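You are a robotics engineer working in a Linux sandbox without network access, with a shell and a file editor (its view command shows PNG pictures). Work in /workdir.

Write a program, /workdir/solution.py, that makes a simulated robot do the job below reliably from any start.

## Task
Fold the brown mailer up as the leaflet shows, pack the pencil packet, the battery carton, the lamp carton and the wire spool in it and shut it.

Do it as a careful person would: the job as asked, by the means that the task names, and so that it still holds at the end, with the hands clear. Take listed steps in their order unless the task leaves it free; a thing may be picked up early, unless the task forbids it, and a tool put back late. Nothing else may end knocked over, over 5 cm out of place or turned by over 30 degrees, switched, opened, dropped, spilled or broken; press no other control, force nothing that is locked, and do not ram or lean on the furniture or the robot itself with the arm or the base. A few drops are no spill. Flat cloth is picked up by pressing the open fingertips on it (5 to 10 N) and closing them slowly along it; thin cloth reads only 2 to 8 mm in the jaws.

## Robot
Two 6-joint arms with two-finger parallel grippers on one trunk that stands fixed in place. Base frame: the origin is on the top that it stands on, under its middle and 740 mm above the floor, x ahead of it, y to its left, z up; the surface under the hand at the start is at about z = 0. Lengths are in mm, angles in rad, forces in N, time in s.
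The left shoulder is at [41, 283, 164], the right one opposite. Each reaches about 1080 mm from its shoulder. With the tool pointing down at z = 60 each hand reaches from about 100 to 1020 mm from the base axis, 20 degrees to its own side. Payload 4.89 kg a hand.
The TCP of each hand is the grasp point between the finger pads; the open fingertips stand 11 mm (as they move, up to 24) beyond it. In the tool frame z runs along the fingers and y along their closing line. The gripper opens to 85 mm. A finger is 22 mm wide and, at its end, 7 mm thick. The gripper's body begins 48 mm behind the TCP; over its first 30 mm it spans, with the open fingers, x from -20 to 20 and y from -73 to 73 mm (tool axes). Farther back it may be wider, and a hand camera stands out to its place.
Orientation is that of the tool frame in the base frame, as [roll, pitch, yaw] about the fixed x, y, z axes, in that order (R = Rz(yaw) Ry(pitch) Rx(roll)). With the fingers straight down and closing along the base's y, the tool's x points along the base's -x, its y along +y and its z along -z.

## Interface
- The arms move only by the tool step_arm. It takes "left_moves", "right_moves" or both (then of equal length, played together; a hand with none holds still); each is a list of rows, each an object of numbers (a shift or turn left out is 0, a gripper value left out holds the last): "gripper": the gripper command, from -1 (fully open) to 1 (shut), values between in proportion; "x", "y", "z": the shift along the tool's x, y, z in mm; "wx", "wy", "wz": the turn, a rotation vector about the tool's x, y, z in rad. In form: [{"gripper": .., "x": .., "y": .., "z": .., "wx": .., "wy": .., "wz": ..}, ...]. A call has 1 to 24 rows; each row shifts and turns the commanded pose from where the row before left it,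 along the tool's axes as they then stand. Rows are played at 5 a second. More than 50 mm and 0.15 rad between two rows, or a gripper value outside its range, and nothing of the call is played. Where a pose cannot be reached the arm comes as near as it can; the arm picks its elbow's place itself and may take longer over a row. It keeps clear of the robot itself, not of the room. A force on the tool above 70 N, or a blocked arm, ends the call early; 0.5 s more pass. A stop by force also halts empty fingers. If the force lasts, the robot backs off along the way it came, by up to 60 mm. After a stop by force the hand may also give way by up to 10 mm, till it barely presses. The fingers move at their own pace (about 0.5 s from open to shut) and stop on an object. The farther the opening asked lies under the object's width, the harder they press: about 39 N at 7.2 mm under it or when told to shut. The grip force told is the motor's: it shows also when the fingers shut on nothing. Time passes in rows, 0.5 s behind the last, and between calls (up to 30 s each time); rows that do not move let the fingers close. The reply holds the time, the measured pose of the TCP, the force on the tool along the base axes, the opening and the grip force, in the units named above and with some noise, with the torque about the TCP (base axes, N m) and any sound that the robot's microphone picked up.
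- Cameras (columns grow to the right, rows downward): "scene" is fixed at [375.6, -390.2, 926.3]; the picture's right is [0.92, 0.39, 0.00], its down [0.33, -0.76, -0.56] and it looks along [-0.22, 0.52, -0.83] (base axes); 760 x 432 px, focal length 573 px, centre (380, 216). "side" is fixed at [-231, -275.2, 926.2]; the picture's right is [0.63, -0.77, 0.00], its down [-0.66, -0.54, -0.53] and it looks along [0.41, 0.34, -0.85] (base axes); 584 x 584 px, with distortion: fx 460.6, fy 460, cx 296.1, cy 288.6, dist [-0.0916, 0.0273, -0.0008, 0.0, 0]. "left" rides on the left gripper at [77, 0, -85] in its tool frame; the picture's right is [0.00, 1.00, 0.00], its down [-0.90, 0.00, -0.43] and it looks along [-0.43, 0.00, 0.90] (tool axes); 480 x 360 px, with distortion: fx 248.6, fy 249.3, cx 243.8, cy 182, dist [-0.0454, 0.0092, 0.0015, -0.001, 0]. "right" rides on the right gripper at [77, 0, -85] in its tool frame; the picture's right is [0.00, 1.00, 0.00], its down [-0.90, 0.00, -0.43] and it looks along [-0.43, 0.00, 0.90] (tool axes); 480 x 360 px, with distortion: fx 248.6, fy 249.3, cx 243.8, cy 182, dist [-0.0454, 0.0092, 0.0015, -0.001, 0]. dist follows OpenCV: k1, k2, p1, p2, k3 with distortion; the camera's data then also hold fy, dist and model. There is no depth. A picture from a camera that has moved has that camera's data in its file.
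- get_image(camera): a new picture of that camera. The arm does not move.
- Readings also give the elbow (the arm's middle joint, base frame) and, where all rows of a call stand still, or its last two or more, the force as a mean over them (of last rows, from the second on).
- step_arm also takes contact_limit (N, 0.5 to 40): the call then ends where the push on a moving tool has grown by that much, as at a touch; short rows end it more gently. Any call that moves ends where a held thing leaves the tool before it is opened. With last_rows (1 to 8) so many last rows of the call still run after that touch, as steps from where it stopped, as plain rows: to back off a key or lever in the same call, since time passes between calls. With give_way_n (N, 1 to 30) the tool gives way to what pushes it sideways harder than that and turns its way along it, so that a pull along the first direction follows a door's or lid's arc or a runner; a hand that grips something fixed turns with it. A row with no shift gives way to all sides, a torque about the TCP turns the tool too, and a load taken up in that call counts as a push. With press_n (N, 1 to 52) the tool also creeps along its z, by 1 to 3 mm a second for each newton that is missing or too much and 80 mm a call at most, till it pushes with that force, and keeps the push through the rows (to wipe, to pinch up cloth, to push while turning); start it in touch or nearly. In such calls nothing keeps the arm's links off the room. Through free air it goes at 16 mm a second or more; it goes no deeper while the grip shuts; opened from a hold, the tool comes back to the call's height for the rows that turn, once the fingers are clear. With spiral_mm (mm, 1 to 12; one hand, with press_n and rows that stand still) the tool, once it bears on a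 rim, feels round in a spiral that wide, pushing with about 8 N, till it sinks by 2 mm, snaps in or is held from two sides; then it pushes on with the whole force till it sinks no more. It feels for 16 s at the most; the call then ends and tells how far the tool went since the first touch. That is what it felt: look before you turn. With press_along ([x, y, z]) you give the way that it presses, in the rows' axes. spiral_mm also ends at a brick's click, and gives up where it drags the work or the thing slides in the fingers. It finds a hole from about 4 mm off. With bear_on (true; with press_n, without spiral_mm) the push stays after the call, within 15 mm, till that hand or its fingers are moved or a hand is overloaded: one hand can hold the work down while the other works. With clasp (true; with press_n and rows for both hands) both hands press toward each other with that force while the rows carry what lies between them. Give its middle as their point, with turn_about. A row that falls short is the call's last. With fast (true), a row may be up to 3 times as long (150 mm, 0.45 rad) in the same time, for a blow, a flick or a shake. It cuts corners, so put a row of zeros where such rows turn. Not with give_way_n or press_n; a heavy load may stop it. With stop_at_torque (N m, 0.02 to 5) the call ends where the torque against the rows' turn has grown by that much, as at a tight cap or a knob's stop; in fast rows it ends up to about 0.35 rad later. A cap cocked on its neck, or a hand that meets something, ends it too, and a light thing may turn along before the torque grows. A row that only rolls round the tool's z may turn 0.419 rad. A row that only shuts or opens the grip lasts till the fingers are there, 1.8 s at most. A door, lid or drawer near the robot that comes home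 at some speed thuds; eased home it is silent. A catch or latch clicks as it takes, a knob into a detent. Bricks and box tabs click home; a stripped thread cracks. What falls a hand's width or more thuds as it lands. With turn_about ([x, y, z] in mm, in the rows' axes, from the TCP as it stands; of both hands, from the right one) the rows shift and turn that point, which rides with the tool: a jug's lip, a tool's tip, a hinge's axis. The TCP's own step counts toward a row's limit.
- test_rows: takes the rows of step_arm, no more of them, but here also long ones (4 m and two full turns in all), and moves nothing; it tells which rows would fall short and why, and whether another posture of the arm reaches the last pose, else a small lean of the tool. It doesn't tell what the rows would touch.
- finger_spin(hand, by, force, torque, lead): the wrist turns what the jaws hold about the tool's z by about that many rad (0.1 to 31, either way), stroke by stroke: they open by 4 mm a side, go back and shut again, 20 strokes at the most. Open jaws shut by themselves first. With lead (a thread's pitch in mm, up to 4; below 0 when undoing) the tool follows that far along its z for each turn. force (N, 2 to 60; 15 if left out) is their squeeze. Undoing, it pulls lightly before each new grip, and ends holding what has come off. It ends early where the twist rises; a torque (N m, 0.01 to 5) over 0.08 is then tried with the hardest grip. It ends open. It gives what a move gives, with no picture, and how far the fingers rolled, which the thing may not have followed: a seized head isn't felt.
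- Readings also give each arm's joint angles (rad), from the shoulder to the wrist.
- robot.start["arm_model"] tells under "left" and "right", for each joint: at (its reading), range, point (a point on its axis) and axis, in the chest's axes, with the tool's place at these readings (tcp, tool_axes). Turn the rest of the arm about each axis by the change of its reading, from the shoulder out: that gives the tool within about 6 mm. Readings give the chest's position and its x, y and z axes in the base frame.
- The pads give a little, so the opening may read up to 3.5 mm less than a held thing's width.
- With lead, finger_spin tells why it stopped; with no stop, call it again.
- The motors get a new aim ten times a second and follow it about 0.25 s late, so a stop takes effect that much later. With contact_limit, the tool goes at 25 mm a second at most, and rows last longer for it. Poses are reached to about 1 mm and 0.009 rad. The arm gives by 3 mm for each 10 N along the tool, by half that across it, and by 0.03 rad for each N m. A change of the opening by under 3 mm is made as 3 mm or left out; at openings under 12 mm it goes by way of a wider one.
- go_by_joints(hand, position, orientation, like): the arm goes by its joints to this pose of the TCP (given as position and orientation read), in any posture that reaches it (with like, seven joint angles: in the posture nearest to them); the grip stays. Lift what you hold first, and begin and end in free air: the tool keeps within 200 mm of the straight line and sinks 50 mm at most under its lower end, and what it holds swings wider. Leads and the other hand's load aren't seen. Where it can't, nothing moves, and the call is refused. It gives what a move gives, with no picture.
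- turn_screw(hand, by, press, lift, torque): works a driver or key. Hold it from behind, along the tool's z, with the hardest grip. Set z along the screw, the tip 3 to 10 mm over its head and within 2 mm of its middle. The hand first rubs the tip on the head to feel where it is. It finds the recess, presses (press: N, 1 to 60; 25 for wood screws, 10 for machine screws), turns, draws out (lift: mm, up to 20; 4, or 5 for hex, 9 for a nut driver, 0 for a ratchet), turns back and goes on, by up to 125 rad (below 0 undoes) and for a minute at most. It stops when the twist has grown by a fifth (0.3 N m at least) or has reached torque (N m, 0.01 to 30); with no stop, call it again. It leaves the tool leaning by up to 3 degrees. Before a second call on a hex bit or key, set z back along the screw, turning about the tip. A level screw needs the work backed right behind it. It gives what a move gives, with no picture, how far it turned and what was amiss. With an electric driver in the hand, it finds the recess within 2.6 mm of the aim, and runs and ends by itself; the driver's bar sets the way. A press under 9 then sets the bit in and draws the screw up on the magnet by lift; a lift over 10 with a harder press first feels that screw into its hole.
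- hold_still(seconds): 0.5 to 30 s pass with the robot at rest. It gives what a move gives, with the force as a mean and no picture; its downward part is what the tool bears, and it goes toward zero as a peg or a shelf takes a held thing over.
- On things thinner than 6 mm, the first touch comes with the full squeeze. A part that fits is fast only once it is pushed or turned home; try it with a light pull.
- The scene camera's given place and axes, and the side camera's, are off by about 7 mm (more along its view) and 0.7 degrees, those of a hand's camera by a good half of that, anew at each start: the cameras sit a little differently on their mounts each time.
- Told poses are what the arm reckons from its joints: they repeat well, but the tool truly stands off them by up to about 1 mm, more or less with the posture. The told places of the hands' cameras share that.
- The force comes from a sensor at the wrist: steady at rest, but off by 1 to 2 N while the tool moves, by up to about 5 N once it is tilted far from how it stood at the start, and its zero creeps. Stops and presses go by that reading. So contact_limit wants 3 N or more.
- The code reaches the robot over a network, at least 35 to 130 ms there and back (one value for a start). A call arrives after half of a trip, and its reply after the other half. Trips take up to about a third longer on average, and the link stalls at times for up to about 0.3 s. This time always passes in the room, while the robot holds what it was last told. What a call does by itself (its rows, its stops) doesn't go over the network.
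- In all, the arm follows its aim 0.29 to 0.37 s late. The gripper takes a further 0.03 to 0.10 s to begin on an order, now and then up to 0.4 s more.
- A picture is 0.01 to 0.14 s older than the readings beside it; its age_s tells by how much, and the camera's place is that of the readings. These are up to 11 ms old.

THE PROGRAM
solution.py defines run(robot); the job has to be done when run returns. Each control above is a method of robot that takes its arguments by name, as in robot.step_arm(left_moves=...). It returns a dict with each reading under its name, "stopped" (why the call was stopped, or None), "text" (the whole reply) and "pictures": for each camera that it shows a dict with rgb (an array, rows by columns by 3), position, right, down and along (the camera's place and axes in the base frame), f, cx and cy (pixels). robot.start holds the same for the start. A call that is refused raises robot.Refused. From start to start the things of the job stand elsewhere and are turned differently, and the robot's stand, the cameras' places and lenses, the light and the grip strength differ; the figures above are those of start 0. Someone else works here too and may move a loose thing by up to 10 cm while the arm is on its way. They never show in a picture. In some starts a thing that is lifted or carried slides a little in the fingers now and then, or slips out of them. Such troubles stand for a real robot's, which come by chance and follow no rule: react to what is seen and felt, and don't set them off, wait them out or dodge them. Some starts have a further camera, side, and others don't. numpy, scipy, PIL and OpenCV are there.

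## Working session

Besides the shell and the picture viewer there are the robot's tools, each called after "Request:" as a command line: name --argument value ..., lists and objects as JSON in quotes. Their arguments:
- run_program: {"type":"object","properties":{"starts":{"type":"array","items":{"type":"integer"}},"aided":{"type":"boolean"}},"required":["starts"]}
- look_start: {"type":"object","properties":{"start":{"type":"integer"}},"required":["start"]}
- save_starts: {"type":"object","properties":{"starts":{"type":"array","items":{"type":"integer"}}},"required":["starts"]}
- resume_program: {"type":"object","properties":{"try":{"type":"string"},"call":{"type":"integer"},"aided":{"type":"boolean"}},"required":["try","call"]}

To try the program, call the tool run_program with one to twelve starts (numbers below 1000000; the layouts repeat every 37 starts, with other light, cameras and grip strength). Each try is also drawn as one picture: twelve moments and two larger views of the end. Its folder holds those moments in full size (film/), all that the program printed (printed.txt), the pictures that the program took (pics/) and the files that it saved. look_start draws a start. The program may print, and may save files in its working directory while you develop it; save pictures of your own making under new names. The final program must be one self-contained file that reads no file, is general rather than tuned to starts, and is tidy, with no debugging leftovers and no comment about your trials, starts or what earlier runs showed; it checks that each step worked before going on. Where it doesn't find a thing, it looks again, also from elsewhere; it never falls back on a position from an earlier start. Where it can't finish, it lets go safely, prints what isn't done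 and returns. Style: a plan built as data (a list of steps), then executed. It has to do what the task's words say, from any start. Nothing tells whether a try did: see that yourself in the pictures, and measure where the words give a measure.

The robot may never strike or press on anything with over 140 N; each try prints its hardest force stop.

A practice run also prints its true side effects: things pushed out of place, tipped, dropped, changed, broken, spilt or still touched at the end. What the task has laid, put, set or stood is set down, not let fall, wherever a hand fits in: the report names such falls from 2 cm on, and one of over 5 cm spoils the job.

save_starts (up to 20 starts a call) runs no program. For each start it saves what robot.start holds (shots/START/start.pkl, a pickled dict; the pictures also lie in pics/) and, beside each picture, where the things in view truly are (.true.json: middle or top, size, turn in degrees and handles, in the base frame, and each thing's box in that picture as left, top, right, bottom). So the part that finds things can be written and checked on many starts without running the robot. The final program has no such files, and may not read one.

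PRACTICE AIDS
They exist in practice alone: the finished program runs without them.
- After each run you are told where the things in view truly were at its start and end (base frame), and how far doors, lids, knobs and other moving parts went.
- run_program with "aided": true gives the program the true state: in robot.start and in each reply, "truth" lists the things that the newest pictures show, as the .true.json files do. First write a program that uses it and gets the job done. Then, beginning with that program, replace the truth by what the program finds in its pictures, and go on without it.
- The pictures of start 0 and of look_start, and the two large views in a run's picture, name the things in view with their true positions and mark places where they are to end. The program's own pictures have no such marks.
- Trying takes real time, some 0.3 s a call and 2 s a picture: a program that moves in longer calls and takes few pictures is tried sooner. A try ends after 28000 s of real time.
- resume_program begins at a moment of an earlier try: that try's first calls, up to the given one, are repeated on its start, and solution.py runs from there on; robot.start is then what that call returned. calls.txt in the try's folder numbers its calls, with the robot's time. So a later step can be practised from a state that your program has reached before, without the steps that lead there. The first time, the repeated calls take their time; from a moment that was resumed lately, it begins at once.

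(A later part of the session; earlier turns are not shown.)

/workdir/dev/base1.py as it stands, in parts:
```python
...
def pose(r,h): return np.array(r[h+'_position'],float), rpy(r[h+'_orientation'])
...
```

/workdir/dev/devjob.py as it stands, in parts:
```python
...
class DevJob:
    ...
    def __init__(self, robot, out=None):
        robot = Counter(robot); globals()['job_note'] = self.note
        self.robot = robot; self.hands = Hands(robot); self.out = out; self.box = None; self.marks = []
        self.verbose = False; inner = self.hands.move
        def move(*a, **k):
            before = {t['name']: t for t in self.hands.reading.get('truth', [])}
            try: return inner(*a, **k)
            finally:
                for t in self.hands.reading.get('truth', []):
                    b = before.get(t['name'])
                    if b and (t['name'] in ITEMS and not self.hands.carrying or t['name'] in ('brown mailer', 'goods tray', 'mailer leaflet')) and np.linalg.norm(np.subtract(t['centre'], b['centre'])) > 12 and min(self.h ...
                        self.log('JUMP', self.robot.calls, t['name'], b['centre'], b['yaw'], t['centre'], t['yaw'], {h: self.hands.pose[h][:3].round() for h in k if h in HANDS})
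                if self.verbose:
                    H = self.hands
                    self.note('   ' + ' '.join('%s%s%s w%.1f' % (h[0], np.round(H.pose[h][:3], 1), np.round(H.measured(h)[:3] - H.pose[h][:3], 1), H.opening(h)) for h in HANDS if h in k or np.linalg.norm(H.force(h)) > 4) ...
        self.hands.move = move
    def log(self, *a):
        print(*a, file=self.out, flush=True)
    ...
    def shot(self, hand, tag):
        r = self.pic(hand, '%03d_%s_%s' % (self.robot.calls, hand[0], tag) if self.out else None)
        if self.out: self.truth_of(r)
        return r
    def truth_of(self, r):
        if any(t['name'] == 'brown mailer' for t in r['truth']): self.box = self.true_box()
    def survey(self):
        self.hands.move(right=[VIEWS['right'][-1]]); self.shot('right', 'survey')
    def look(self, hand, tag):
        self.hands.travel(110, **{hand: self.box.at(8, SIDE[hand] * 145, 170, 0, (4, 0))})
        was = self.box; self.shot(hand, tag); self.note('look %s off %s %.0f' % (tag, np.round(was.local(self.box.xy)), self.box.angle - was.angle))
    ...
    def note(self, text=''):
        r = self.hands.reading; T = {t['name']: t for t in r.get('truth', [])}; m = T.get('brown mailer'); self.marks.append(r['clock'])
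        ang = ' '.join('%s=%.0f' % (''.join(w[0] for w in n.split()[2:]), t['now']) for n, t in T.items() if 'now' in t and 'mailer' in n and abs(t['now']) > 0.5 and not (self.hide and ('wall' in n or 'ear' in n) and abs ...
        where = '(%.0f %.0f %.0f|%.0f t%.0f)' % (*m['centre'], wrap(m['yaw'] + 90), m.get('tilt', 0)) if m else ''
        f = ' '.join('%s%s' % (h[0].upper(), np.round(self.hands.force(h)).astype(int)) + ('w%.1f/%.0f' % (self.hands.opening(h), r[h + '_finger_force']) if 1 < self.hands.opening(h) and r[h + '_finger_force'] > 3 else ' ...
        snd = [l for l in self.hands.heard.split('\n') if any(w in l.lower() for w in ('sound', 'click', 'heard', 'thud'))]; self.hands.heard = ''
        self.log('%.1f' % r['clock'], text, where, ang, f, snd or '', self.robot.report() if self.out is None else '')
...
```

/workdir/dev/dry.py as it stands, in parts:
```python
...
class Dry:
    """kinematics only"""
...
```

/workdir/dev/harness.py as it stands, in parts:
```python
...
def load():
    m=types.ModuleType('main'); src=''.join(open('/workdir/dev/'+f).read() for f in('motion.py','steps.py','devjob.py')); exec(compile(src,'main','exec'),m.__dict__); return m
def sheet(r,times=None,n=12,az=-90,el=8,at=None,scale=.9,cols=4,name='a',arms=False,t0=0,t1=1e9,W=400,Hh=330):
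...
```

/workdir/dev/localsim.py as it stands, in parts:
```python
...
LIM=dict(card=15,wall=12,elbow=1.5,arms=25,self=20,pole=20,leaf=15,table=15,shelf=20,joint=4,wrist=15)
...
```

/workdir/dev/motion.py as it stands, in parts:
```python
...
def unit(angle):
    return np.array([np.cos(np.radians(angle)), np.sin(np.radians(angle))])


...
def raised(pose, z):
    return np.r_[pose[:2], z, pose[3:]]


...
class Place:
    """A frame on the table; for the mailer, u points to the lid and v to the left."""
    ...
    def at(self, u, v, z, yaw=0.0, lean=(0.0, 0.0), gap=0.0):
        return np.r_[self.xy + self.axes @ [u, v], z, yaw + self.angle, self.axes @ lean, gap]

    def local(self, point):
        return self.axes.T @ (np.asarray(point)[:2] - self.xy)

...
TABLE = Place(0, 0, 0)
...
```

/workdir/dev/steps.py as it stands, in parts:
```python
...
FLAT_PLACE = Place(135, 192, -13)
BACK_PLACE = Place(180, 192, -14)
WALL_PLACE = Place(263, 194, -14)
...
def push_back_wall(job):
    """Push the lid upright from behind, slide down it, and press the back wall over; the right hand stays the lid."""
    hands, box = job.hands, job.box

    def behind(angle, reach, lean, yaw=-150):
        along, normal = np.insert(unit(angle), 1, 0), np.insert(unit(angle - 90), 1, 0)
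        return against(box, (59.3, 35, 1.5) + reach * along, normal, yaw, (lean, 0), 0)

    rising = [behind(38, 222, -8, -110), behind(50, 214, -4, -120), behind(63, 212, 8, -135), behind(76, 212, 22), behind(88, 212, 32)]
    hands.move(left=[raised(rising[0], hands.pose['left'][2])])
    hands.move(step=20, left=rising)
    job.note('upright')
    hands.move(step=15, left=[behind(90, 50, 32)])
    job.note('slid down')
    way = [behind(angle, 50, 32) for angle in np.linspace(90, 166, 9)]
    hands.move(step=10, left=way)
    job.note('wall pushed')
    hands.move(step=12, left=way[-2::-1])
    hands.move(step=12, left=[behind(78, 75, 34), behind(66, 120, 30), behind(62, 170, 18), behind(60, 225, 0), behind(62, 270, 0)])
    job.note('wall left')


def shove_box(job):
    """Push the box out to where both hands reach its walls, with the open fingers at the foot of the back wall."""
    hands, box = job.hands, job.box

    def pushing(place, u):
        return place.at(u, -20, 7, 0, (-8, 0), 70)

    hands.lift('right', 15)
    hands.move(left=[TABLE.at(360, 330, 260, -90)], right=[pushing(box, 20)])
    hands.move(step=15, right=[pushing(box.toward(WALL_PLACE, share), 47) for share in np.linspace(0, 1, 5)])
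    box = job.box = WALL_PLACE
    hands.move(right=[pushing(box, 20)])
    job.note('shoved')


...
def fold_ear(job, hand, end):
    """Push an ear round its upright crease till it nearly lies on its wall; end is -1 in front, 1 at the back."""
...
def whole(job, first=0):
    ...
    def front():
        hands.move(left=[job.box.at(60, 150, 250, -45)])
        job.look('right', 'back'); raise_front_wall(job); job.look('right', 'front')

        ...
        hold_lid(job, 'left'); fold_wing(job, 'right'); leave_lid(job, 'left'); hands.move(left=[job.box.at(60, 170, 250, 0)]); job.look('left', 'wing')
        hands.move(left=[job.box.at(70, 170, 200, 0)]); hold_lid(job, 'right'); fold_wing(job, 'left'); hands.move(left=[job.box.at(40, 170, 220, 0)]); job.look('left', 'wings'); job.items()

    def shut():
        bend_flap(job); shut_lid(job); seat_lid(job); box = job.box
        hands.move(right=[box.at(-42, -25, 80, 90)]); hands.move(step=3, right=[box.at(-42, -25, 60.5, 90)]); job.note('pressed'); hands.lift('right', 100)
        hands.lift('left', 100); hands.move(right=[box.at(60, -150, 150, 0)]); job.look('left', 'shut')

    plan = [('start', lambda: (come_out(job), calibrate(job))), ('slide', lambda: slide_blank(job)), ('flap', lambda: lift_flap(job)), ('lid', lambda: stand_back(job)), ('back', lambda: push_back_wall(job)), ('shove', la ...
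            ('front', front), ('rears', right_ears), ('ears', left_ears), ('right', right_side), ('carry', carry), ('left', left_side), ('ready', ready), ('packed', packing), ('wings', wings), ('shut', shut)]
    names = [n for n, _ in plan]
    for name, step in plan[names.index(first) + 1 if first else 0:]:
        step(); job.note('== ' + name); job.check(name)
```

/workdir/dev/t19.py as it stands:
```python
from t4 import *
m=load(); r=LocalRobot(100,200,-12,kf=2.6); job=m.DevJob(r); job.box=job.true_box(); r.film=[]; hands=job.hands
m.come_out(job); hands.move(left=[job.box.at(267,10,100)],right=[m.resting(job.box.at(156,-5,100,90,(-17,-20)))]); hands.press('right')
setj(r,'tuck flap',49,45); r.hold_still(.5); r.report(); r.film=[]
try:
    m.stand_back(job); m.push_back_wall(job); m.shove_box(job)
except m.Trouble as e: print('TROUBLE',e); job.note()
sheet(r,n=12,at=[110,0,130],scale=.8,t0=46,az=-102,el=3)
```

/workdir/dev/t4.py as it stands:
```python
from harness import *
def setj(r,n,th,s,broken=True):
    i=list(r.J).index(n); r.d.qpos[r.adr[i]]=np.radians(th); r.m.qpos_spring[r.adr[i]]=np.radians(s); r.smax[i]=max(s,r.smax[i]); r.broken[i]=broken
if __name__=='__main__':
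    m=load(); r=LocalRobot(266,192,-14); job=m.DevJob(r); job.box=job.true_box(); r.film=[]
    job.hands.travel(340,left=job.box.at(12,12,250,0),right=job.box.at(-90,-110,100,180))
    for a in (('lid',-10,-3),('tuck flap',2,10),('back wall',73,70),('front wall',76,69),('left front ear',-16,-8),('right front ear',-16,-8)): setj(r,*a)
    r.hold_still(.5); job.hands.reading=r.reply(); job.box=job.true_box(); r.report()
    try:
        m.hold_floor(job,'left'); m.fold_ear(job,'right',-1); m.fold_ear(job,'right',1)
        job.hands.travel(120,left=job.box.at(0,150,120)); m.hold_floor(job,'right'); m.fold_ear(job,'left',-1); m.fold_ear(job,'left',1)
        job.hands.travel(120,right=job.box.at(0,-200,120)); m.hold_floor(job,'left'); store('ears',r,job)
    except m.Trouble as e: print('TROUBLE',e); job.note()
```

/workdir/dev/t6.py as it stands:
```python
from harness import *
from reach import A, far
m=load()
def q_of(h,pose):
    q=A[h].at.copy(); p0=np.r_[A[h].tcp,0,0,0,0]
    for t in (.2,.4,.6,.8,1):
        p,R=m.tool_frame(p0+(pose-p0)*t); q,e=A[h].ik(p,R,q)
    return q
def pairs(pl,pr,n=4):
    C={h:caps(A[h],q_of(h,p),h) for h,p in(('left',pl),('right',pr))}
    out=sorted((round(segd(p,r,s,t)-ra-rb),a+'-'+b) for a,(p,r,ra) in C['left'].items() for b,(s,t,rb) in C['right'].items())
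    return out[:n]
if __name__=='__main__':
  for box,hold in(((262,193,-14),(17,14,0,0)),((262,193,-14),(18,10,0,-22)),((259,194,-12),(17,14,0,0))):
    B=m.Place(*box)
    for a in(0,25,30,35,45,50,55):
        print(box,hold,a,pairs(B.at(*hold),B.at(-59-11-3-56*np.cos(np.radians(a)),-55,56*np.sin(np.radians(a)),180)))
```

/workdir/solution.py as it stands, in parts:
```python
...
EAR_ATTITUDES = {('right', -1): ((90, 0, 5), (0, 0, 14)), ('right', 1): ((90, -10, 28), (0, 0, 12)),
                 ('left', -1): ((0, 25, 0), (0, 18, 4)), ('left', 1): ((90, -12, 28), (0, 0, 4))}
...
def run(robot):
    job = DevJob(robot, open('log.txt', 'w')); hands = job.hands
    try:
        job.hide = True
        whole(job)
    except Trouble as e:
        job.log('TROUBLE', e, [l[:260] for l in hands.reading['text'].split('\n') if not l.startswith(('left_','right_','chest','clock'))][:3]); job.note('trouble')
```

```bash
cd /workdir/dev && python3 - <<'E'
s=open('steps.py').read()
s=s.replace("""    rising = [behind(38, 222, -8, -110), behind(50, 214, -4, -120), behind(63, 212, 8, -135), behind(76, 212, 22), behind(88, 212, 32)]
    hands.move(left=[raised(rising[0], hands.pose['left'][2])])
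""","""    directions = np.cumsum([job.folds[name] for name in ('back wall', 'lid', 'tuck flap')])
    u, z = (59.3, 1.5) + sum(length * unit(angle) for length, angle in zip((63.1, 114.6, 54), directions))
    rising = [box.at(u + 26, 35, z - 24, -110, (-8, 0)), behind(58, 210, 2, -125), behind(74, 210, 20, -140), behind(88, 210, 32)]
    hands.move(left=[raised(rising[0], z + 30)])
""")
s=s.replace("BACK_PLACE = Place(180, 192, -14)","BACK_PLACE = Place(170, 192, -14)")
s=s.replace("lambda: push_back_wall(job))","lambda: (job.look_from('left', TABLE.at(340, 270, 255, -90), 'plate'), push_back_wall(job)))")
s=s.replace("place.at(u, -20, 7, 0, (-8, 0), 70)","place.at(u, -35, 7, 0, (-6, 0), 70)")
s=s.replace("""        hands.move(left=[job.box.at(60, 150, 250, -45)])
        job.look('right', 'back')""","""        job.look('right', 'back')""").replace("left=[TABLE.at(360, 330, 260, -90)]","left=[TABLE.at(350, 320, 255, -60)]")
open('steps.py','w').write(s)
s=open('devjob.py').read()
s=s.replace("        if self.out: self.truth_of(r)","        self.truth_of(r)")
s=s.replace("    def survey(self):","""        self.folds.update({t['name'][13:]: t['now'] for t in r['truth'] if 'now' in t})
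    def look_from(self, hand, pose, tag):
        self.hands.move(**{hand: [pose]}); self.shot(hand, tag); self.note('look ' + tag)
    def survey(self):""").replace("self.marks = []","self.marks = []; self.folds = {'back wall': 0, 'lid': 0, 'tuck flap': 0}")
open('devjob.py','w').write(s)
E
sed -i "s/m.stand_back(job); /m.stand_back(job); job.look_from('left',m.TABLE.at(340,270,255,-90),'plate'); /; s/t0=46/t0=52/" t19.py; python3 t19.py
```

```text
20.5 flap gripped (100 200 2|-12 t0) tf=90 L[ 0  0 -3]w2.5/39 R[ 0  0 19]  F5/19 lid<rpad> tuck flap<lfol,llnk,lpad>
28.6 placed (135 192 1|-13 t0) l=2 tf=88 low=1 L[-1 -1  1]w2.5/39 R[ 2  0 29]  F3/34 lid<lpad,rpad> tuck flap<lfol,llnk,lpad> base<rpad>
35.6 stood (133 192 2|-13 t0) bw=98 l=4 tf=-42 L[ 2 -2 -7]w2.5/39 R[-3  3 29]  F10/31 base<rpad> lid<lpad> tuck flap<lfol,llnk,lpad>
38.7 back (133 194 2|-13 t0) bw=48 l=2 tf=16 rfe=1 L[-3  4 -5]w1.7/39 R[ 1 -6 30]  F9/30 base<rpad> tuck flap<lfol,llnk,lpad>
45.7 placed (178 190 1|-14 t0) bw=51 l=3 tf=12 rfe=1 L[-1 -1  0]w2.1/39 R[ 3  0 31]  F7/36 base<rpad> tuck flap<lfol,llnk,lpad> lid<lpad>  !! pole=20(r:w2)
47.9 let go (178 190 1|-14 t0) bw=44 l=1 tf=-3 L[0 0 0] R[ 2  0 31]  F1/31 base<rpad> tuck flap<llnk,lpad>
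49.6 look plate (178 190 1|-14 t0) bw=44 l=1 tf=-3 L[0 0 0] R[ 1  0 31]  F0/31 base<rpad>  !! arms=6(shoulder-w3)
55.0 upright (178 190 1|-14 t0) bw=86 l=5 tf=-9 L[ 1  0 -1] R[ 1  0 31]  F5/31 base<rpad> tuck flap<lbrk,lpad>  !! arms=11(shoulder-w3)
57.9 slid down (178 190 1|-14 t0) bw=89 l=1 tf=-9 L[ 3 -1  2] R[ 0  0 31]  F4/31 base<rpad> tuck flap<lpad> lid<lpad> back wall<lpad>
61.4 wall pushed (177 191 1|-13 t0) bw=143 l=-49 tf=-9 lbe=-9 rbe=-9 L[27 -5 44] R[-3  2 30]  F52/31 base<rpad> back wall<lpad> lid<rrea>
68.6 wall left (177 191 1|-13 t0) bw=77 l=-11 tf=-9 lbe=-1 rbe=-1 L[0 0 0] R[-1  1 31]  F51/31 base<rpad> back wall<lpad> lid<lrea,rrea> tuck flap<lcpl,lfol,lrea>
76.8 shoved (259 185 1|-14 t0) bw=70 l=-14 tf=-10 lbe=-1 rbe=-1 L[0 0 0] R[0 0 0]  F0/29 base<rpad> back wall<rpad>  !! arms=21(shoulder-cam)
```

```bash
cd /workdir/dev && sed -i "s/TABLE.at(340, 270, 255, -90), 'plate'/TABLE.at(345, 205, 262, -90), 'plate'/; s/place.at(u, -35, 7, 0, (-6, 0), 70)/place.at(u, -12, 7, 0, (-6, 0), 70)/; s/left=\[TABLE.at(350, 320, 255, -60)\], right=\[pushing(box, 20)\]/right=[box.at(10, -40, 15, 0, (-6, 0), 30), pushing(box, 36)]/" steps.py && python3 - <<'E'
s=open('steps.py').read()
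s=s.replace("""    hands.move(step=15, right=[pushing(box.toward""","""    hands.move(left=[TABLE.at(390, 210, 285, -90)])
    hands.move(step=15, right=[pushing(box.toward""")
s=s.replace("""    hands.move(right=[pushing(box, 20)])
    job.note('shoved')""","""    hands.move(right=[pushing(box, 20)])
    hands.move(left=[TABLE.at(350, 320, 255, -60)])
    job.note('shoved')""")
open('steps.py','w').write(s)
E
sed -i "s/340,270,255/345,205,262/" t19.py; python3 t19.py | tail -7; ./mk 063_start4 flap <<'E'
job.hide = True
whole(job, 'flap')
E
grep "CHECK flap" ../runs/063_start4/log.txt
```

```text
47.9 let go (178 190 1|-14 t0) bw=44 l=1 tf=-3 L[0 0 0] R[ 2  0 31]  F1/31 base<rpad> tuck flap<llnk,lpad>
49.6 look plate (178 190 1|-14 t0) bw=44 l=1 tf=-3 L[0 0 0] R[ 1  0 31]  F0/31 base<rpad>
55.0 upright (178 190 1|-14 t0) bw=86 l=5 tf=-9 L[ 1  0 -1] R[ 1  0 31]  F5/31 base<rpad> tuck flap<lbrk,lpad>
57.9 slid down (178 190 1|-14 t0) bw=89 l=1 tf=-9 L[ 3 -1  2] R[ 0  0 31]  F4/31 base<rpad> tuck flap<lpad> lid<lpad> back wall<lpad>
61.4 wall pushed (177 191 1|-13 t0) bw=143 l=-49 tf=-9 lbe=-9 rbe=-9 L[27 -5 44] R[-3  2 30]  F52/31 base<rpad> back wall<lpad> lid<rrea>
68.6 wall left (177 191 1|-13 t0) bw=77 l=-11 tf=-9 lbe=-1 rbe=-1 L[0 0 0] R[-1  1 31]  F51/31 base<rpad> back wall<lpad> lid<lrea,rrea> tuck flap<lcpl,lfol,lrea>
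79.2 shoved (258 185 1|-14 t0) bw=70 l=-14 tf=-10 lbe=-1 rbe=-1 L[0 0 0] R[0 0 0]  F0/29 base<rpad> back wall<rpad>
CHECK flap call 47
```

Request:
resume_program --try "063_start4" --call 47 --aided true

```text
start 4: the program ran to its end; ended at 253 s after 92 calls; force stops 0; side effects: kit box right side is still touched; picture: runs/064_start4/film.png
truly, at the start (base frame, mm): brown mailer middle [49.0, 176.0, 2.0], turned -128.0 degrees; pencil packet middle [215.0, -165.0, 13.0], turned -87.0 degrees; brown mailer inside top [52.0, 174.0, 3.0], turned -128.0 degrees; battery carton middle [153.0, -153.0, 14.0], turned -95.0 degrees; lamp carton middle [90.0, -175.0, 13.0], turned -84.0 degrees; wire spool middle [25.0, -157.0, 14.0], turned -90.0 degrees; mailer leaflet middle [619.0, 70.0, 133.0], turned -91.0 degrees; orange t-shirt middle [359.0, -441.0, 39.0], its own corners (two of the hem, then the upper outer ends) [[419.0, -417.0, 5.0], [368.0, -464.0, 5.0], [251.0, -431.0, 5.0], [334.0, -402.0, 5.0]], the middle of its top edge [343.0, -419.0, 80.0], 17% lying open; calculator middle [620.0, -475.0, 10.0], turned -102.0 degrees; shirt tub middle [340.0, -455.0, 35.0], turned 0.0 degrees; grey work board middle [555.0, 155.0, 700.0], turned -90.0 degrees; tower base middle [555.0, 155.0, 708.0], turned -90.0 degrees; small generator middle [475.0, 43.0, 723.0], turned 90.0 degrees; brown mailer left lid wing middle [259.0, 151.0, 2.0], turned to 0.0 degrees (shut 90.0, open 0.0); rotor hub middle [475.0, -15.0, 701.0], turned -90.0 degrees; brown mailer tuck flap middle [257.0, 12.0, 2.0], turned to -0.0 degrees (shut 90.0, open 0.0)
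truly, at the end (base frame, mm): brown mailer middle [257.0, 190.0, 2.0], turned -103.0 degrees; pencil packet middle [215.0, -165.0, 13.0], turned -87.0 degrees; brown mailer inside top [261.0, 189.0, 3.0], turned -103.0 degrees; battery carton middle [153.0, -153.0, 14.0], turned -95.0 degrees; lamp carton middle [90.0, -175.0, 13.0], turned -84.0 degrees; wire spool middle [25.0, -157.0, 14.0], turned -90.0 degrees; brown mailer right outer wall middle [228.0, 63.0, 1.0], turned to -0.1 degrees (shut 90.0, open 0.0); brown mailer right wall top middle [221.0, 29.0, 1.0], turned to 1.0 degrees (shut 90.0, open 0.0); brown mailer left front ear middle [211.0, 324.0, 28.0], turned to -15.6 degrees (shut 90.0, open 0.0); brown mailer right inner wall middle [213.0, -4.0, 2.0], turned to 0.0 degrees (shut 90.0, open 0.0); brown mailer right front ear middle [192.0, 102.0, 38.0], turned to 79.7 degrees (shut 90.0, open 0.0); brown mailer right back ear middle [284.0, 83.0, 40.0], turned to 83.4 degrees (shut 90.0, open 0.0); brown mailer left outer wall middle [286.0, 316.0, 2.0], turned to 0.0 degrees (shut 90.0, open 0.0); brown mailer left wall top middle [294.0, 350.0, 2.0], turned to -0.0 degrees (shut 90.0, open 0.0); brown mailer front wall middle [190.0, 205.0, 31.0], turned to 71.5 degrees (shut 90.0, open 0.0); brown mailer left inner wall middle [302.0, 384.0, 2.0], turned to -0.0 degrees (shut 90.0, open 0.0)
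truly, parts that move: brown mailer left lid wing turns from 90 (shut) to 0 (open) degrees: 0 at the start, 0 to 0.3 on the way, 0.2 at the end; brown mailer tuck flap turns from 90 (shut) to 0 (open) degrees: -0 at the start, -43.3 to 101.8 on the way, 5 at the end; brown mailer left back ear turns from 90 (shut) to 0 (open) degrees: 0 at the start, -29.1 to 0.2 on the way, -9.9 at the end; brown mailer left inner wall turns from 90 (shut) to 0 (open) degrees: 0 at the start, 0 to 0 on the way, -0 at the end; brown mailer left wall top turns from 90 (shut) to 0 (open) degrees: 0 at the start, 0 to 0 on the way, -0 at the end; brown mailer left outer wall turns from 90 (shut) to 0 (open) degrees: -0 at the start, -0 to 0.1 on the way, 0 at the end; brown mailer lid turns from 90 (shut) to 0 (open) degrees: -0 at the start, -60.6 to 7 on the way, -25.1 at the end; brown mailer back wall turns from 90 (shut) to 0 (open) degrees: -0 at the start, -0 to 148.2 on the way, 63 at the end
```

```bash
cd /workdir && cat > dev/T <<'E'
#!/bin/bash
# T [n] : compact log of the newest run(s)
for d in /workdir/runs/$(ls /workdir/runs | tail -1 | cut -c1-3)*; do echo "== $(basename $d)"; grep -v "CHECK\|==" $d/log.txt | grep "${2:-.}" | tail -${1:-30} | sed 's/  */ /g; s/ t0)/)/; s/\[ /[/g' | cut -c1-${3:-170}; done
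E
chmod +x dev/T; dev/T 200 | head -16; dev/T 22
```

```text
== 064_start4
85.1 flap gripped (115 208 2|-33) tf=89 L[-6 2 2]w3.2/17 R[-3 0 19] 
93.8 placed (135 193 2|-13) tf=89 L[0 0 0]w2.8/17 R[1 -3 30] 
100.9 stood (135 193 2|-13) tf=-43 l=6 bw=98 L[5 4 -2]w2.8/16 R[1 -2 30] 
104.1 back (135 193 2|-13) tf=14 l=3 bw=48 L[0 -1 1]w2.8/17 R[1 -3 29] 
110.5 placed (169 192 2|-14) tf=15 l=2 bw=49 L[1 0 -1]w2.8/17 R[0 -2 28] 
113.0 let go (169 192 2|-14) tf=6 bw=41 l=1 L[2 0 0] R[-1 -2 28] 
114.8 look plate (169 192 2|-14) bw=41 tf=6 L[0 -1 0] R[0 -2 28] 
120.4 upright (169 192 2|-14) tf=7 bw=83 l=5 L[2 0 -1] R[0 -2 28] 
123.4 slid down (169 192 2|-14) l=1 L[4 0 0] R[0 -1 28] 
126.9 wall pushed (168 193 2|-13) bw=148 l=-61 lbe=-29 rbe=-29 L[9 -1 28] R[-4 0 27] 
134.2 wall left (168 193 2|-13) tf=5 bw=70 rbe=-14 l=-23 L[0 0 0] R[-3 0 27] 
145.4 shoved (261 189 2|-14) bw=63 rbe=-10 l=-24 lbe=-10 L[0 -1 0] R[0 0 0] 
147.8 look back off [-1. -5.] 0 (261 189 2|-14) rbe=-10 l=-24 bw=63 tf=5 L[0 -1 0] R[0 0 0] 
163.0 held (261 189 2|-14) bw=63 lbe=-10 l=-24 rbe=-10 L[9 -3 32] R[0 0 0] 
172.0 bite 3.7 shift 2.8 (261 189 2|-14) bw=63 lbe=-10 l=-24 rbe=-10 L[8 -3 32] R[-14 6 3] 
== 064_start4
120.4 upright (169 192 2|-14) tf=7 bw=83 l=5 L[2 0 -1] R[0 -2 28] 
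123.4 slid down (169 192 2|-14) l=1 L[4 0 0] R[0 -1 28] 
126.9 wall pushed (168 193 2|-13) bw=148 l=-61 lbe=-29 rbe=-29 L[9 -1 28] R[-4 0 27] 
134.2 wall left (168 193 2|-13) tf=5 bw=70 rbe=-14 l=-23 L[0 0 0] R[-3 0 27] 
145.4 shoved (261 189 2|-14) bw=63 rbe=-10 l=-24 lbe=-10 L[0 -1 0] R[0 0 0] 
147.8 look back off [-1. -5.] 0 (261 189 2|-14) rbe=-10 l=-24 bw=63 tf=5 L[0 -1 0] R[0 0 0] 
163.0 held (261 189 2|-14) bw=63 lbe=-10 l=-24 rbe=-10 L[9 -3 32] R[0 0 0] 
172.0 bite 3.7 shift 2.8 (261 189 2|-14) bw=63 lbe=-10 l=-24 rbe=-10 L[8 -3 32] R[-14 6 3] 
173.9 rubbed (261 189 2|-14) bw=63 fw=22 lbe=-10 l=-24 rbe=-10 L[9 -4 32] R[-15 3 1] 
181.6 bite 4.2 shift 2.8 (261 189 2|-14) bw=63 fw=4 lbe=-10 l=-24 rbe=-10 L[9 -3 33] R[-14 3 2] 
184.3 rubbed (261 189 2|-13) bw=63 fw=55 lbe=-10 l=-24 rbe=-10 L[10 -4 32] R[-8 2 4] 
187.7 wall pushed (261 189 2|-13) rfe=-28 fw=148 bw=63 lfe=-28 lbe=-10 rbe=-10 l=-24 L[9 -4 32] R[-12 -2 26] 
193.6 wall left (261 189 2|-13) bw=63 fw=76 rfe=-16 lbe=-10 l=-24 lfe=-16 rbe=-10 L[9 -3 33] R[0 0 0] 
200.7 look front off [3. 0.] 1 (261 189 2|-13) bw=63 fw=76 lbe=-10 l=-24 lfe=-16 rbe=-10 L[8 -3 33] R[0 1 0] 
219.6 ear pushed (258 189 2|-13) rfe=157 fw=74 bw=63 lbe=-10 lfe=-16 rbe=-10 L[-1 -2 30] R[0 -1 1] 
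223.0 ear left (258 189 2|-13) bw=63 fw=72 lbe=-10 lfe=-16 rfe=80 L[-1 -2 30] R[0 0 0] 
234.5 ear pushed (258 190 2|-13) rbe=164 bw=63 fw=72 rfe=80 lbe=-10 lfe=-16 rlw=-1 L[0 1 30] R[-1 -1 1] 
237.8 ear left (258 190 2|-13) bw=63 fw=72 lbe=-10 lfe=-16 rbe=83 rlw=-1 rfe=80 L[0 1 31] R[-1 0 0] 
240.0 look rears off [-3. 0.] 0 (258 190 2|-13) bw=63 fw=72 lbe=-10 lfe=-16 l=-25 rbe=83 rfe=80 L[0 1 30] R[1 0 0] 
249.8 look rears off [-1. -0.] 0 (257 190 2|-13) rwt=1 rfe=80 rbe=83 rlw=-1 bw=63 fw=72 lbe=-10 L[1 0 0] R[-1 -2 31] 
TROUBLE the left hand fell short of its pose ["left hand out of reach, approached as far as the arm can: row 6 (row 6: the arm would meet the robot's body; short by 29.0 
253.1 trouble (257 190 2|-13) rwt=1 lfe=-16 rfe=80 rbe=83 fw=72 L[2 0 0] R[-1 -2 31] 
```

```bash
cd /workdir/dev
cat > t21.py <<'E'
from dry import *
import localsim; localsim.LIM.update(self=60,elbow=15)
class V(Dry):
    def move(s,step=45,touch=None,**p):
        for h in p:
            for g in p[h]: Dry.move(s,**{h:[g]}); s.note(str(np.round(s.box.local(g)))+'%d'%g[2])
for pl,look in (((258,198,-14),(-25,150,170)),((257,190,-13),(8,145,170,0,(4,0))),((255,195,-13),(8,145,170,0,(4,0)))):
    B=m.Place(*pl); j=V(m,B,B.at(*look),B.at(2,-142,3)); m.fold_ear(j,'left',-1); print(pl,*j.out[:7],sep='\n   ')
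E
python3 t21.py
```

```text
(258, 198, -14)
   [-25. 150.]110: elbow=10(l) self=45(l:cam-shoulder)
   [-25. 150.]110: self=45(l:cam-shoulder) elbow=10(l)
   [-108.  123.]1: self=45(l:cam-shoulder) elbow=12(l)
   [-108.  123.]2: self=9(l:cam-shoulder) elbow=5(l)
   [-108.  123.]2: self=9(l:cam-shoulder) elbow=5(l)
   [-96. 134.]30: self=23(l:cam-shoulder) elbow=6(l)
   [-84. 140.]31: self=36(l:cam-shoulder) elbow=8(l)
(257, 190, -13)
   [  8. 145.]110: elbow=15(l)
   [  8. 145.]110: elbow=15(l)
   [-108.  123.]1: self=44(l:cam-shoulder) elbow=15(l)
   [-108.  123.]2: self=7(l:cam-shoulder) elbow=5(l)
   [-108.  123.]2: self=7(l:cam-shoulder) elbow=5(l)
   [-96. 134.]30: self=20(l:cam-shoulder) elbow=6(l)
   [-84. 140.]31: self=33(l:cam-shoulder) elbow=8(l)
(255, 195, -13)
   [  8. 145.]110: elbow=14(l)
   [  8. 145.]110: elbow=14(l)
   [-108.  123.]1: elbow=14(l) self=42(l:cam-shoulder)
   [-108.  123.]2: self=3(l:cam-shoulder) elbow=4(l)
   [-108.  123.]2: self=3(l:cam-shoulder) elbow=4(l)
   [-96. 134.]30: self=17(l:cam-shoulder) elbow=6(l)
   [-84. 140.]31: self=30(l:cam-shoulder) elbow=7(l)
```

```bash
cd /workdir/dev && cat > t21.py <<'E'
from dry import *
import localsim; localsim.LIM.update(self=60,elbow=15,arms=60)
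for att in (((0,25,0),(0,18,4)),((0,30,0),(0,20,4)),((-25,25,0),(-10,18,4)),((-40,26,0),(0,20,4)),((-25,28,-5),(0,20,4))):
  m.EAR_ATTITUDES['left',-1]=att; print(att)
  for pl in ((253,197,-13),(258,188,-16)):
    B=m.Place(*pl); j=Dry(m,B,B.at(8,145,170,0,(4,0)),B.at(2,-142,3)); m.fold_ear(j,'left',-1); print('   ',pl,j.out)
E
python3 t21.py
```

```text
((0, 25, 0), (0, 18, 4))
    (253, 197, -13) ['ear pushed: elbow=4(l) self=0(l:cam-shoulder)', 'ear left: elbow=10(l) self=60(l:cam-shoulder)']
    (258, 188, -16) ['ear pushed: self=18(l:cam-shoulder) elbow=6(l)', 'ear left: elbow=12(l)']
((0, 30, 0), (0, 20, 4))
    (253, 197, -13) ['ear pushed: elbow=6(l) self=15(l:cam-shoulder)', 'ear left: elbow=11(l)']
    (258, 188, -16) ['ear pushed: self=32(l:cam-shoulder) elbow=8(l)', 'ear left: elbow=13(l)']
((-25, 25, 0), (-10, 18, 4))
    (253, 197, -13) ['ear pushed: elbow=4(l) self=-3(l:cam-shoulder)', 'ear left: elbow=10(l) self=57(l:cam-shoulder)']
    (258, 188, -16) ['ear pushed: self=14(l:cam-shoulder) elbow=6(l)', 'ear left: elbow=12(l)']
((-40, 26, 0), (0, 20, 4))
    (253, 197, -13) ['ear pushed: elbow=4(l) self=3(l:cam-shoulder)', 'ear left: elbow=11(l)']
    (258, 188, -16) ['ear pushed: self=20(l:cam-shoulder) elbow=6(l)', 'ear left: elbow=13(l)']
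((-25, 28, -5), (0, 20, 4))
    (253, 197, -13) ['ear pushed: elbow=6(l) self=13(l:cam-shoulder)', 'ear left: elbow=11(l)']
    (258, 188, -16) ['ear pushed: self=29(l:cam-shoulder) elbow=8(l)', 'ear left: elbow=13(l)']
```

```bash
cd /workdir; ls; ls dev; wc -l dev/*.py; cat dev/motion.py
```

```text
dev
pics
runs
shots
solution.py
start0
tmp
L
S
T
b1
base0.py
base1.py
cam.py
devjob.py
dry.py
harness.py
kin.py
localsim.py
mk
mont.py
motion.py
reach.py
steps.py
t0.py
t1.py
t10.py
t11.py
t12.py
t13.py
t14.py
t15.py
t16.py
t17.py
t18.py
t19.py
t2.py
t20.py
t21.py
t3.py
t4.py
t5.py
t6.py
t7.py
t8.py
t9.py
   31 dev/base0.py
   57 dev/base1.py
   12 dev/cam.py
   77 dev/devjob.py
   29 dev/dry.py
   18 dev/harness.py
   38 dev/kin.py
  258 dev/localsim.py
    6 dev/mont.py
  219 dev/motion.py
   24 dev/reach.py
  569 dev/steps.py
   11 dev/t0.py
    7 dev/t1.py
    6 dev/t10.py
    9 dev/t11.py
   12 dev/t12.py
   17 dev/t13.py
   12 dev/t14.py
   13 dev/t15.py
   15 dev/t16.py
   15 dev/t17.py
    7 dev/t18.py
    8 dev/t19.py
    7 dev/t2.py
   10 dev/t20.py
    6 dev/t21.py
    9 dev/t3.py
   13 dev/t4.py
    5 dev/t5.py
   17 dev/t6.py
   11 dev/t7.py
   11 dev/t8.py
    6 dev/t9.py
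 1565 total
import re

import cv2
import numpy as np

HANDS = ('left', 'right')
OPEN = 85.0


class Trouble(Exception):
    """A step did not go as planned."""


# ---------------------------------------------------------------- poses

def turn(vector):
    """Rotation matrix of a rotation vector in degrees."""
    return cv2.Rodrigues(np.radians(np.array(vector, float)))[0]


def turn_vector(matrix):
    return cv2.Rodrigues(matrix)[0].ravel()


def unit(angle):
    return np.array([np.cos(np.radians(angle)), np.sin(np.radians(angle))])


def wrap(angle, period=360.0):
    return (angle + period / 2) % period - period / 2


def tip_length(gap):
    """How far the fingertips stand beyond the TCP at this opening."""
    return np.sqrt(57.5 ** 2 - (gap / 2 - 5.7) ** 2) - 33.3


def attitude(pose):
    """Tool axes of a pose: [x, y, z of the fingertips, yaw, lean to x, lean to y, opening]."""
    return turn([-pose[5], pose[4], 0]) @ turn([0, 0, pose[3]]) @ np.diag([-1.0, 1.0, -1.0])


def tool_frame(pose):
    axes = attitude(pose)
    return pose[:3] - tip_length(pose[6]) * axes[:, 2], axes


def raised(pose, z):
    return np.r_[pose[:2], z, pose[3:]]


def with_gap(pose, gap):
    return np.r_[pose[:6], gap]


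class Place:
    """A frame on the table; for the mailer, u points to the lid and v to the left."""

    def __init__(self, x, y, angle):
        self.xy = np.array([x, y], float)
        self.angle = float(angle)
        self.axes = turn([0, 0, angle])[:2, :2]

    def at(self, u, v, z, yaw=0.0, lean=(0.0, 0.0), gap=0.0):
        return np.r_[self.xy + self.axes @ [u, v], z, yaw + self.angle, self.axes @ lean, gap]

    def local(self, point):
        return self.axes.T @ (np.asarray(point)[:2] - self.xy)

    def shifted(self, u, v, turned=0.0):
        return Place(*(self.xy + self.axes @ [u, v]), self.angle + turned)

    def toward(self, other, share):
        return Place(*(self.xy + share * (other.xy - self.xy)), self.angle + share * (other.angle - self.angle))


TABLE = Place(0, 0, 0)


# ---------------------------------------------------------------- the two hands

class Hands:
    """Moves the hands through lists of poses and keeps track of where they were sent."""

    def __init__(self, robot):
        self.robot = robot
        self.reading = robot.start
        self.heard = ''
        self.pressing = set()
        self.carrying = False
        self.strength = {}
        self.pose = {hand: np.r_[np.zeros(6), OPEN] for hand in HANDS}
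        for hand in HANDS:
            self.pose[hand] = self.measured(hand)

    def measured(self, hand):
        roll, pitch, yaw = np.degrees(self.reading[hand + '_orientation'])
        axes = turn([0, 0, yaw]) @ turn([0, pitch, 0]) @ turn([roll, 0, 0])
        back = -axes[:, 2]
        lean = back[:2] * np.degrees(1 / np.sinc(np.arccos(min(back[2], 1.0)) / np.pi))
        camera = turn([lean[1], -lean[0], 0]) @ -axes[:, 0]
        old = self.pose[hand]
        yaw = old[3] + wrap(np.degrees(np.arctan2(camera[1], camera[0])) - old[3])
        return np.r_[self.reading[hand + '_position'] - tip_length(old[6]) * back, yaw, lean, old[6]]

    def force(self, hand):
        return np.array(self.reading[hand + '_force'])

    def opening(self, hand):
        return self.reading[hand + '_gripper_width']

    def move(self, step=45.0, touch=None, **paths):
        """Pass through the poses given for each hand; True if a touch ended the move."""
        self.pressing -= set(paths)
        tracks = {hand: [self.pose[hand]] for hand in paths}
        for goals in zip(*paths.values()):
            count = max(self.rows_needed(tracks[hand][-1], goal, step) for hand, goal in zip(paths, goals))
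            for hand, goal in zip(paths, goals):
                tracks[hand] += list(np.linspace(tracks[hand][-1], goal, count + 1)[1:])
        rows = {hand: [self.row(a, b) for a, b in zip(track, track[1:])] for hand, track in tracks.items()}
        total = len(next(iter(rows.values())))
        for first in range(0, total, 24):
            last = min(first + 24, total)
            call = {hand + '_moves': rows[hand][first:last] for hand in rows}
            if touch:
                call['contact_limit'] = touch
            self.reading = self.robot.step_arm(**call)
            self.heard += self.reading['text']
            for hand in rows:
                self.pose[hand] = tracks[hand][last]
            stopped = self.reading['stopped']
            if stopped:
                done = first + int((re.findall(r'row (\d+)', stopped) or [1])[0])
                for hand in rows:
                    self.pose[hand] = tracks[hand][min(done, total)]
                let_go = 'left the tool' in stopped
                harmless = not self.carrying if let_go else bool(touch)
                self.after_stop(harmless)
                if not harmless:
                    raise Trouble(stopped)
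                if not let_go:
                    return True
                return self.move(step, touch, **{hand: track[min(done, total):] for hand, track in tracks.items()})
            for hand in rows:
                if self.is_astray(hand):
                    self.pose[hand] = self.measured(hand)
                    raise Trouble(f'the {hand} hand fell short of its pose')
        return False

    def after_stop(self, press_again):
        """A stop leaves both hands where they are; one that held the work down takes up its push again."""
        holding = {hand: [self.pose[hand]] for hand in self.pressing}
        for hand in HANDS:
            self.pose[hand] = self.measured(hand)
        self.pressing = set()
        if holding and press_again:
            self.move(step=4, **holding)
            self.pressing = set(holding)

    def is_astray(self, hand):
        miss = np.linalg.norm(self.measured(hand)[:3] - self.pose[hand][:3])
        return miss > 5 + 0.4 * np.linalg.norm(self.force(hand))

    @staticmethod
    def rows_needed(start, goal, step):
        change = goal - start
        angle = np.hypot(abs(change[3]), np.linalg.norm(change[4:6]))
        return int(max(1, np.ceil(np.linalg.norm(change[:3]) / step), np.ceil(angle / min(7.0, 0.5 * step))))

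    @staticmethod
    def row(start, goal):
        (p0, r0), (p1, r1) = tool_frame(start), tool_frame(goal)
        values = np.r_[r0.T @ (p1 - p0), turn_vector(r0.T @ r1)]
        row = dict(zip(('x', 'y', 'z', 'wx', 'wy', 'wz'), map(float, values)))
        row['gripper'] = float(np.clip(1 - goal[6] / 42.6, -1, 1))
        return row

    def travel(self, over, **goals):
        """Go up to a height, across, and down to the goals."""
        paths = {}
        for hand, goal in goals.items():
            now = self.pose[hand]
            paths[hand] = [raised(now, max(now[2], over)), raised(goal, max(goal[2], over)), goal]
        self.move(**paths)

    def lift(self, hand, z):
        self.move(**{hand: [raised(self.pose[hand], z)]})

    def press(self, hand, force=20.0, brace=(0.0, 0.0)):
        """Lower the fingertips onto the card till they hold it down; gives the height they are sent to."""
        pose, zero = self.pose[hand], self.force(hand)
        corner = resting(raised(pose, 0))[2]
        self.move(step=8, **{hand: [raised(pose, corner + 9), raised(pose, corner + 1)]})
        for _ in range(5):
            excess = self.force(hand) - zero - (*brace, force)
            if np.linalg.norm(excess) < 3.5:
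                self.pressing.add(hand)
                return self.pose[hand][2] - corner
            self.move(step=3, **{hand: [self.pose[hand] + np.r_[excess / (4, 4, 2.8), np.zeros(4)]]})
        raise Trouble('the card could not be held down')

    def try_grip(self):
        """Learn how hard the fingers squeeze, by shutting them on nothing."""
        self.move(**{hand: [with_gap(self.pose[hand], 0)] * 2 for hand in HANDS})
        self.strength = {hand: self.reading[hand + '_finger_force'] for hand in HANDS}

    def grip(self, hand, least, most):
        """Shut the fingers firmly on something whose thickness lies in this range."""
        for _ in range(3):
            self.set_gap(hand, 0)
            width = self.opening(hand)
            if self.reading[hand + '_finger_force'] > 0.8 * self.strength[hand]:
                break
            self.set_gap(hand, width + 18)
        if not least <= self.opening(hand) <= most:
            raise Trouble(f'the {hand} fingers shut to {width:.0f} mm')

    def set_gap(self, hand, gap):
        self.move(**{hand: [with_gap(self.pose[hand], gap)]})
```

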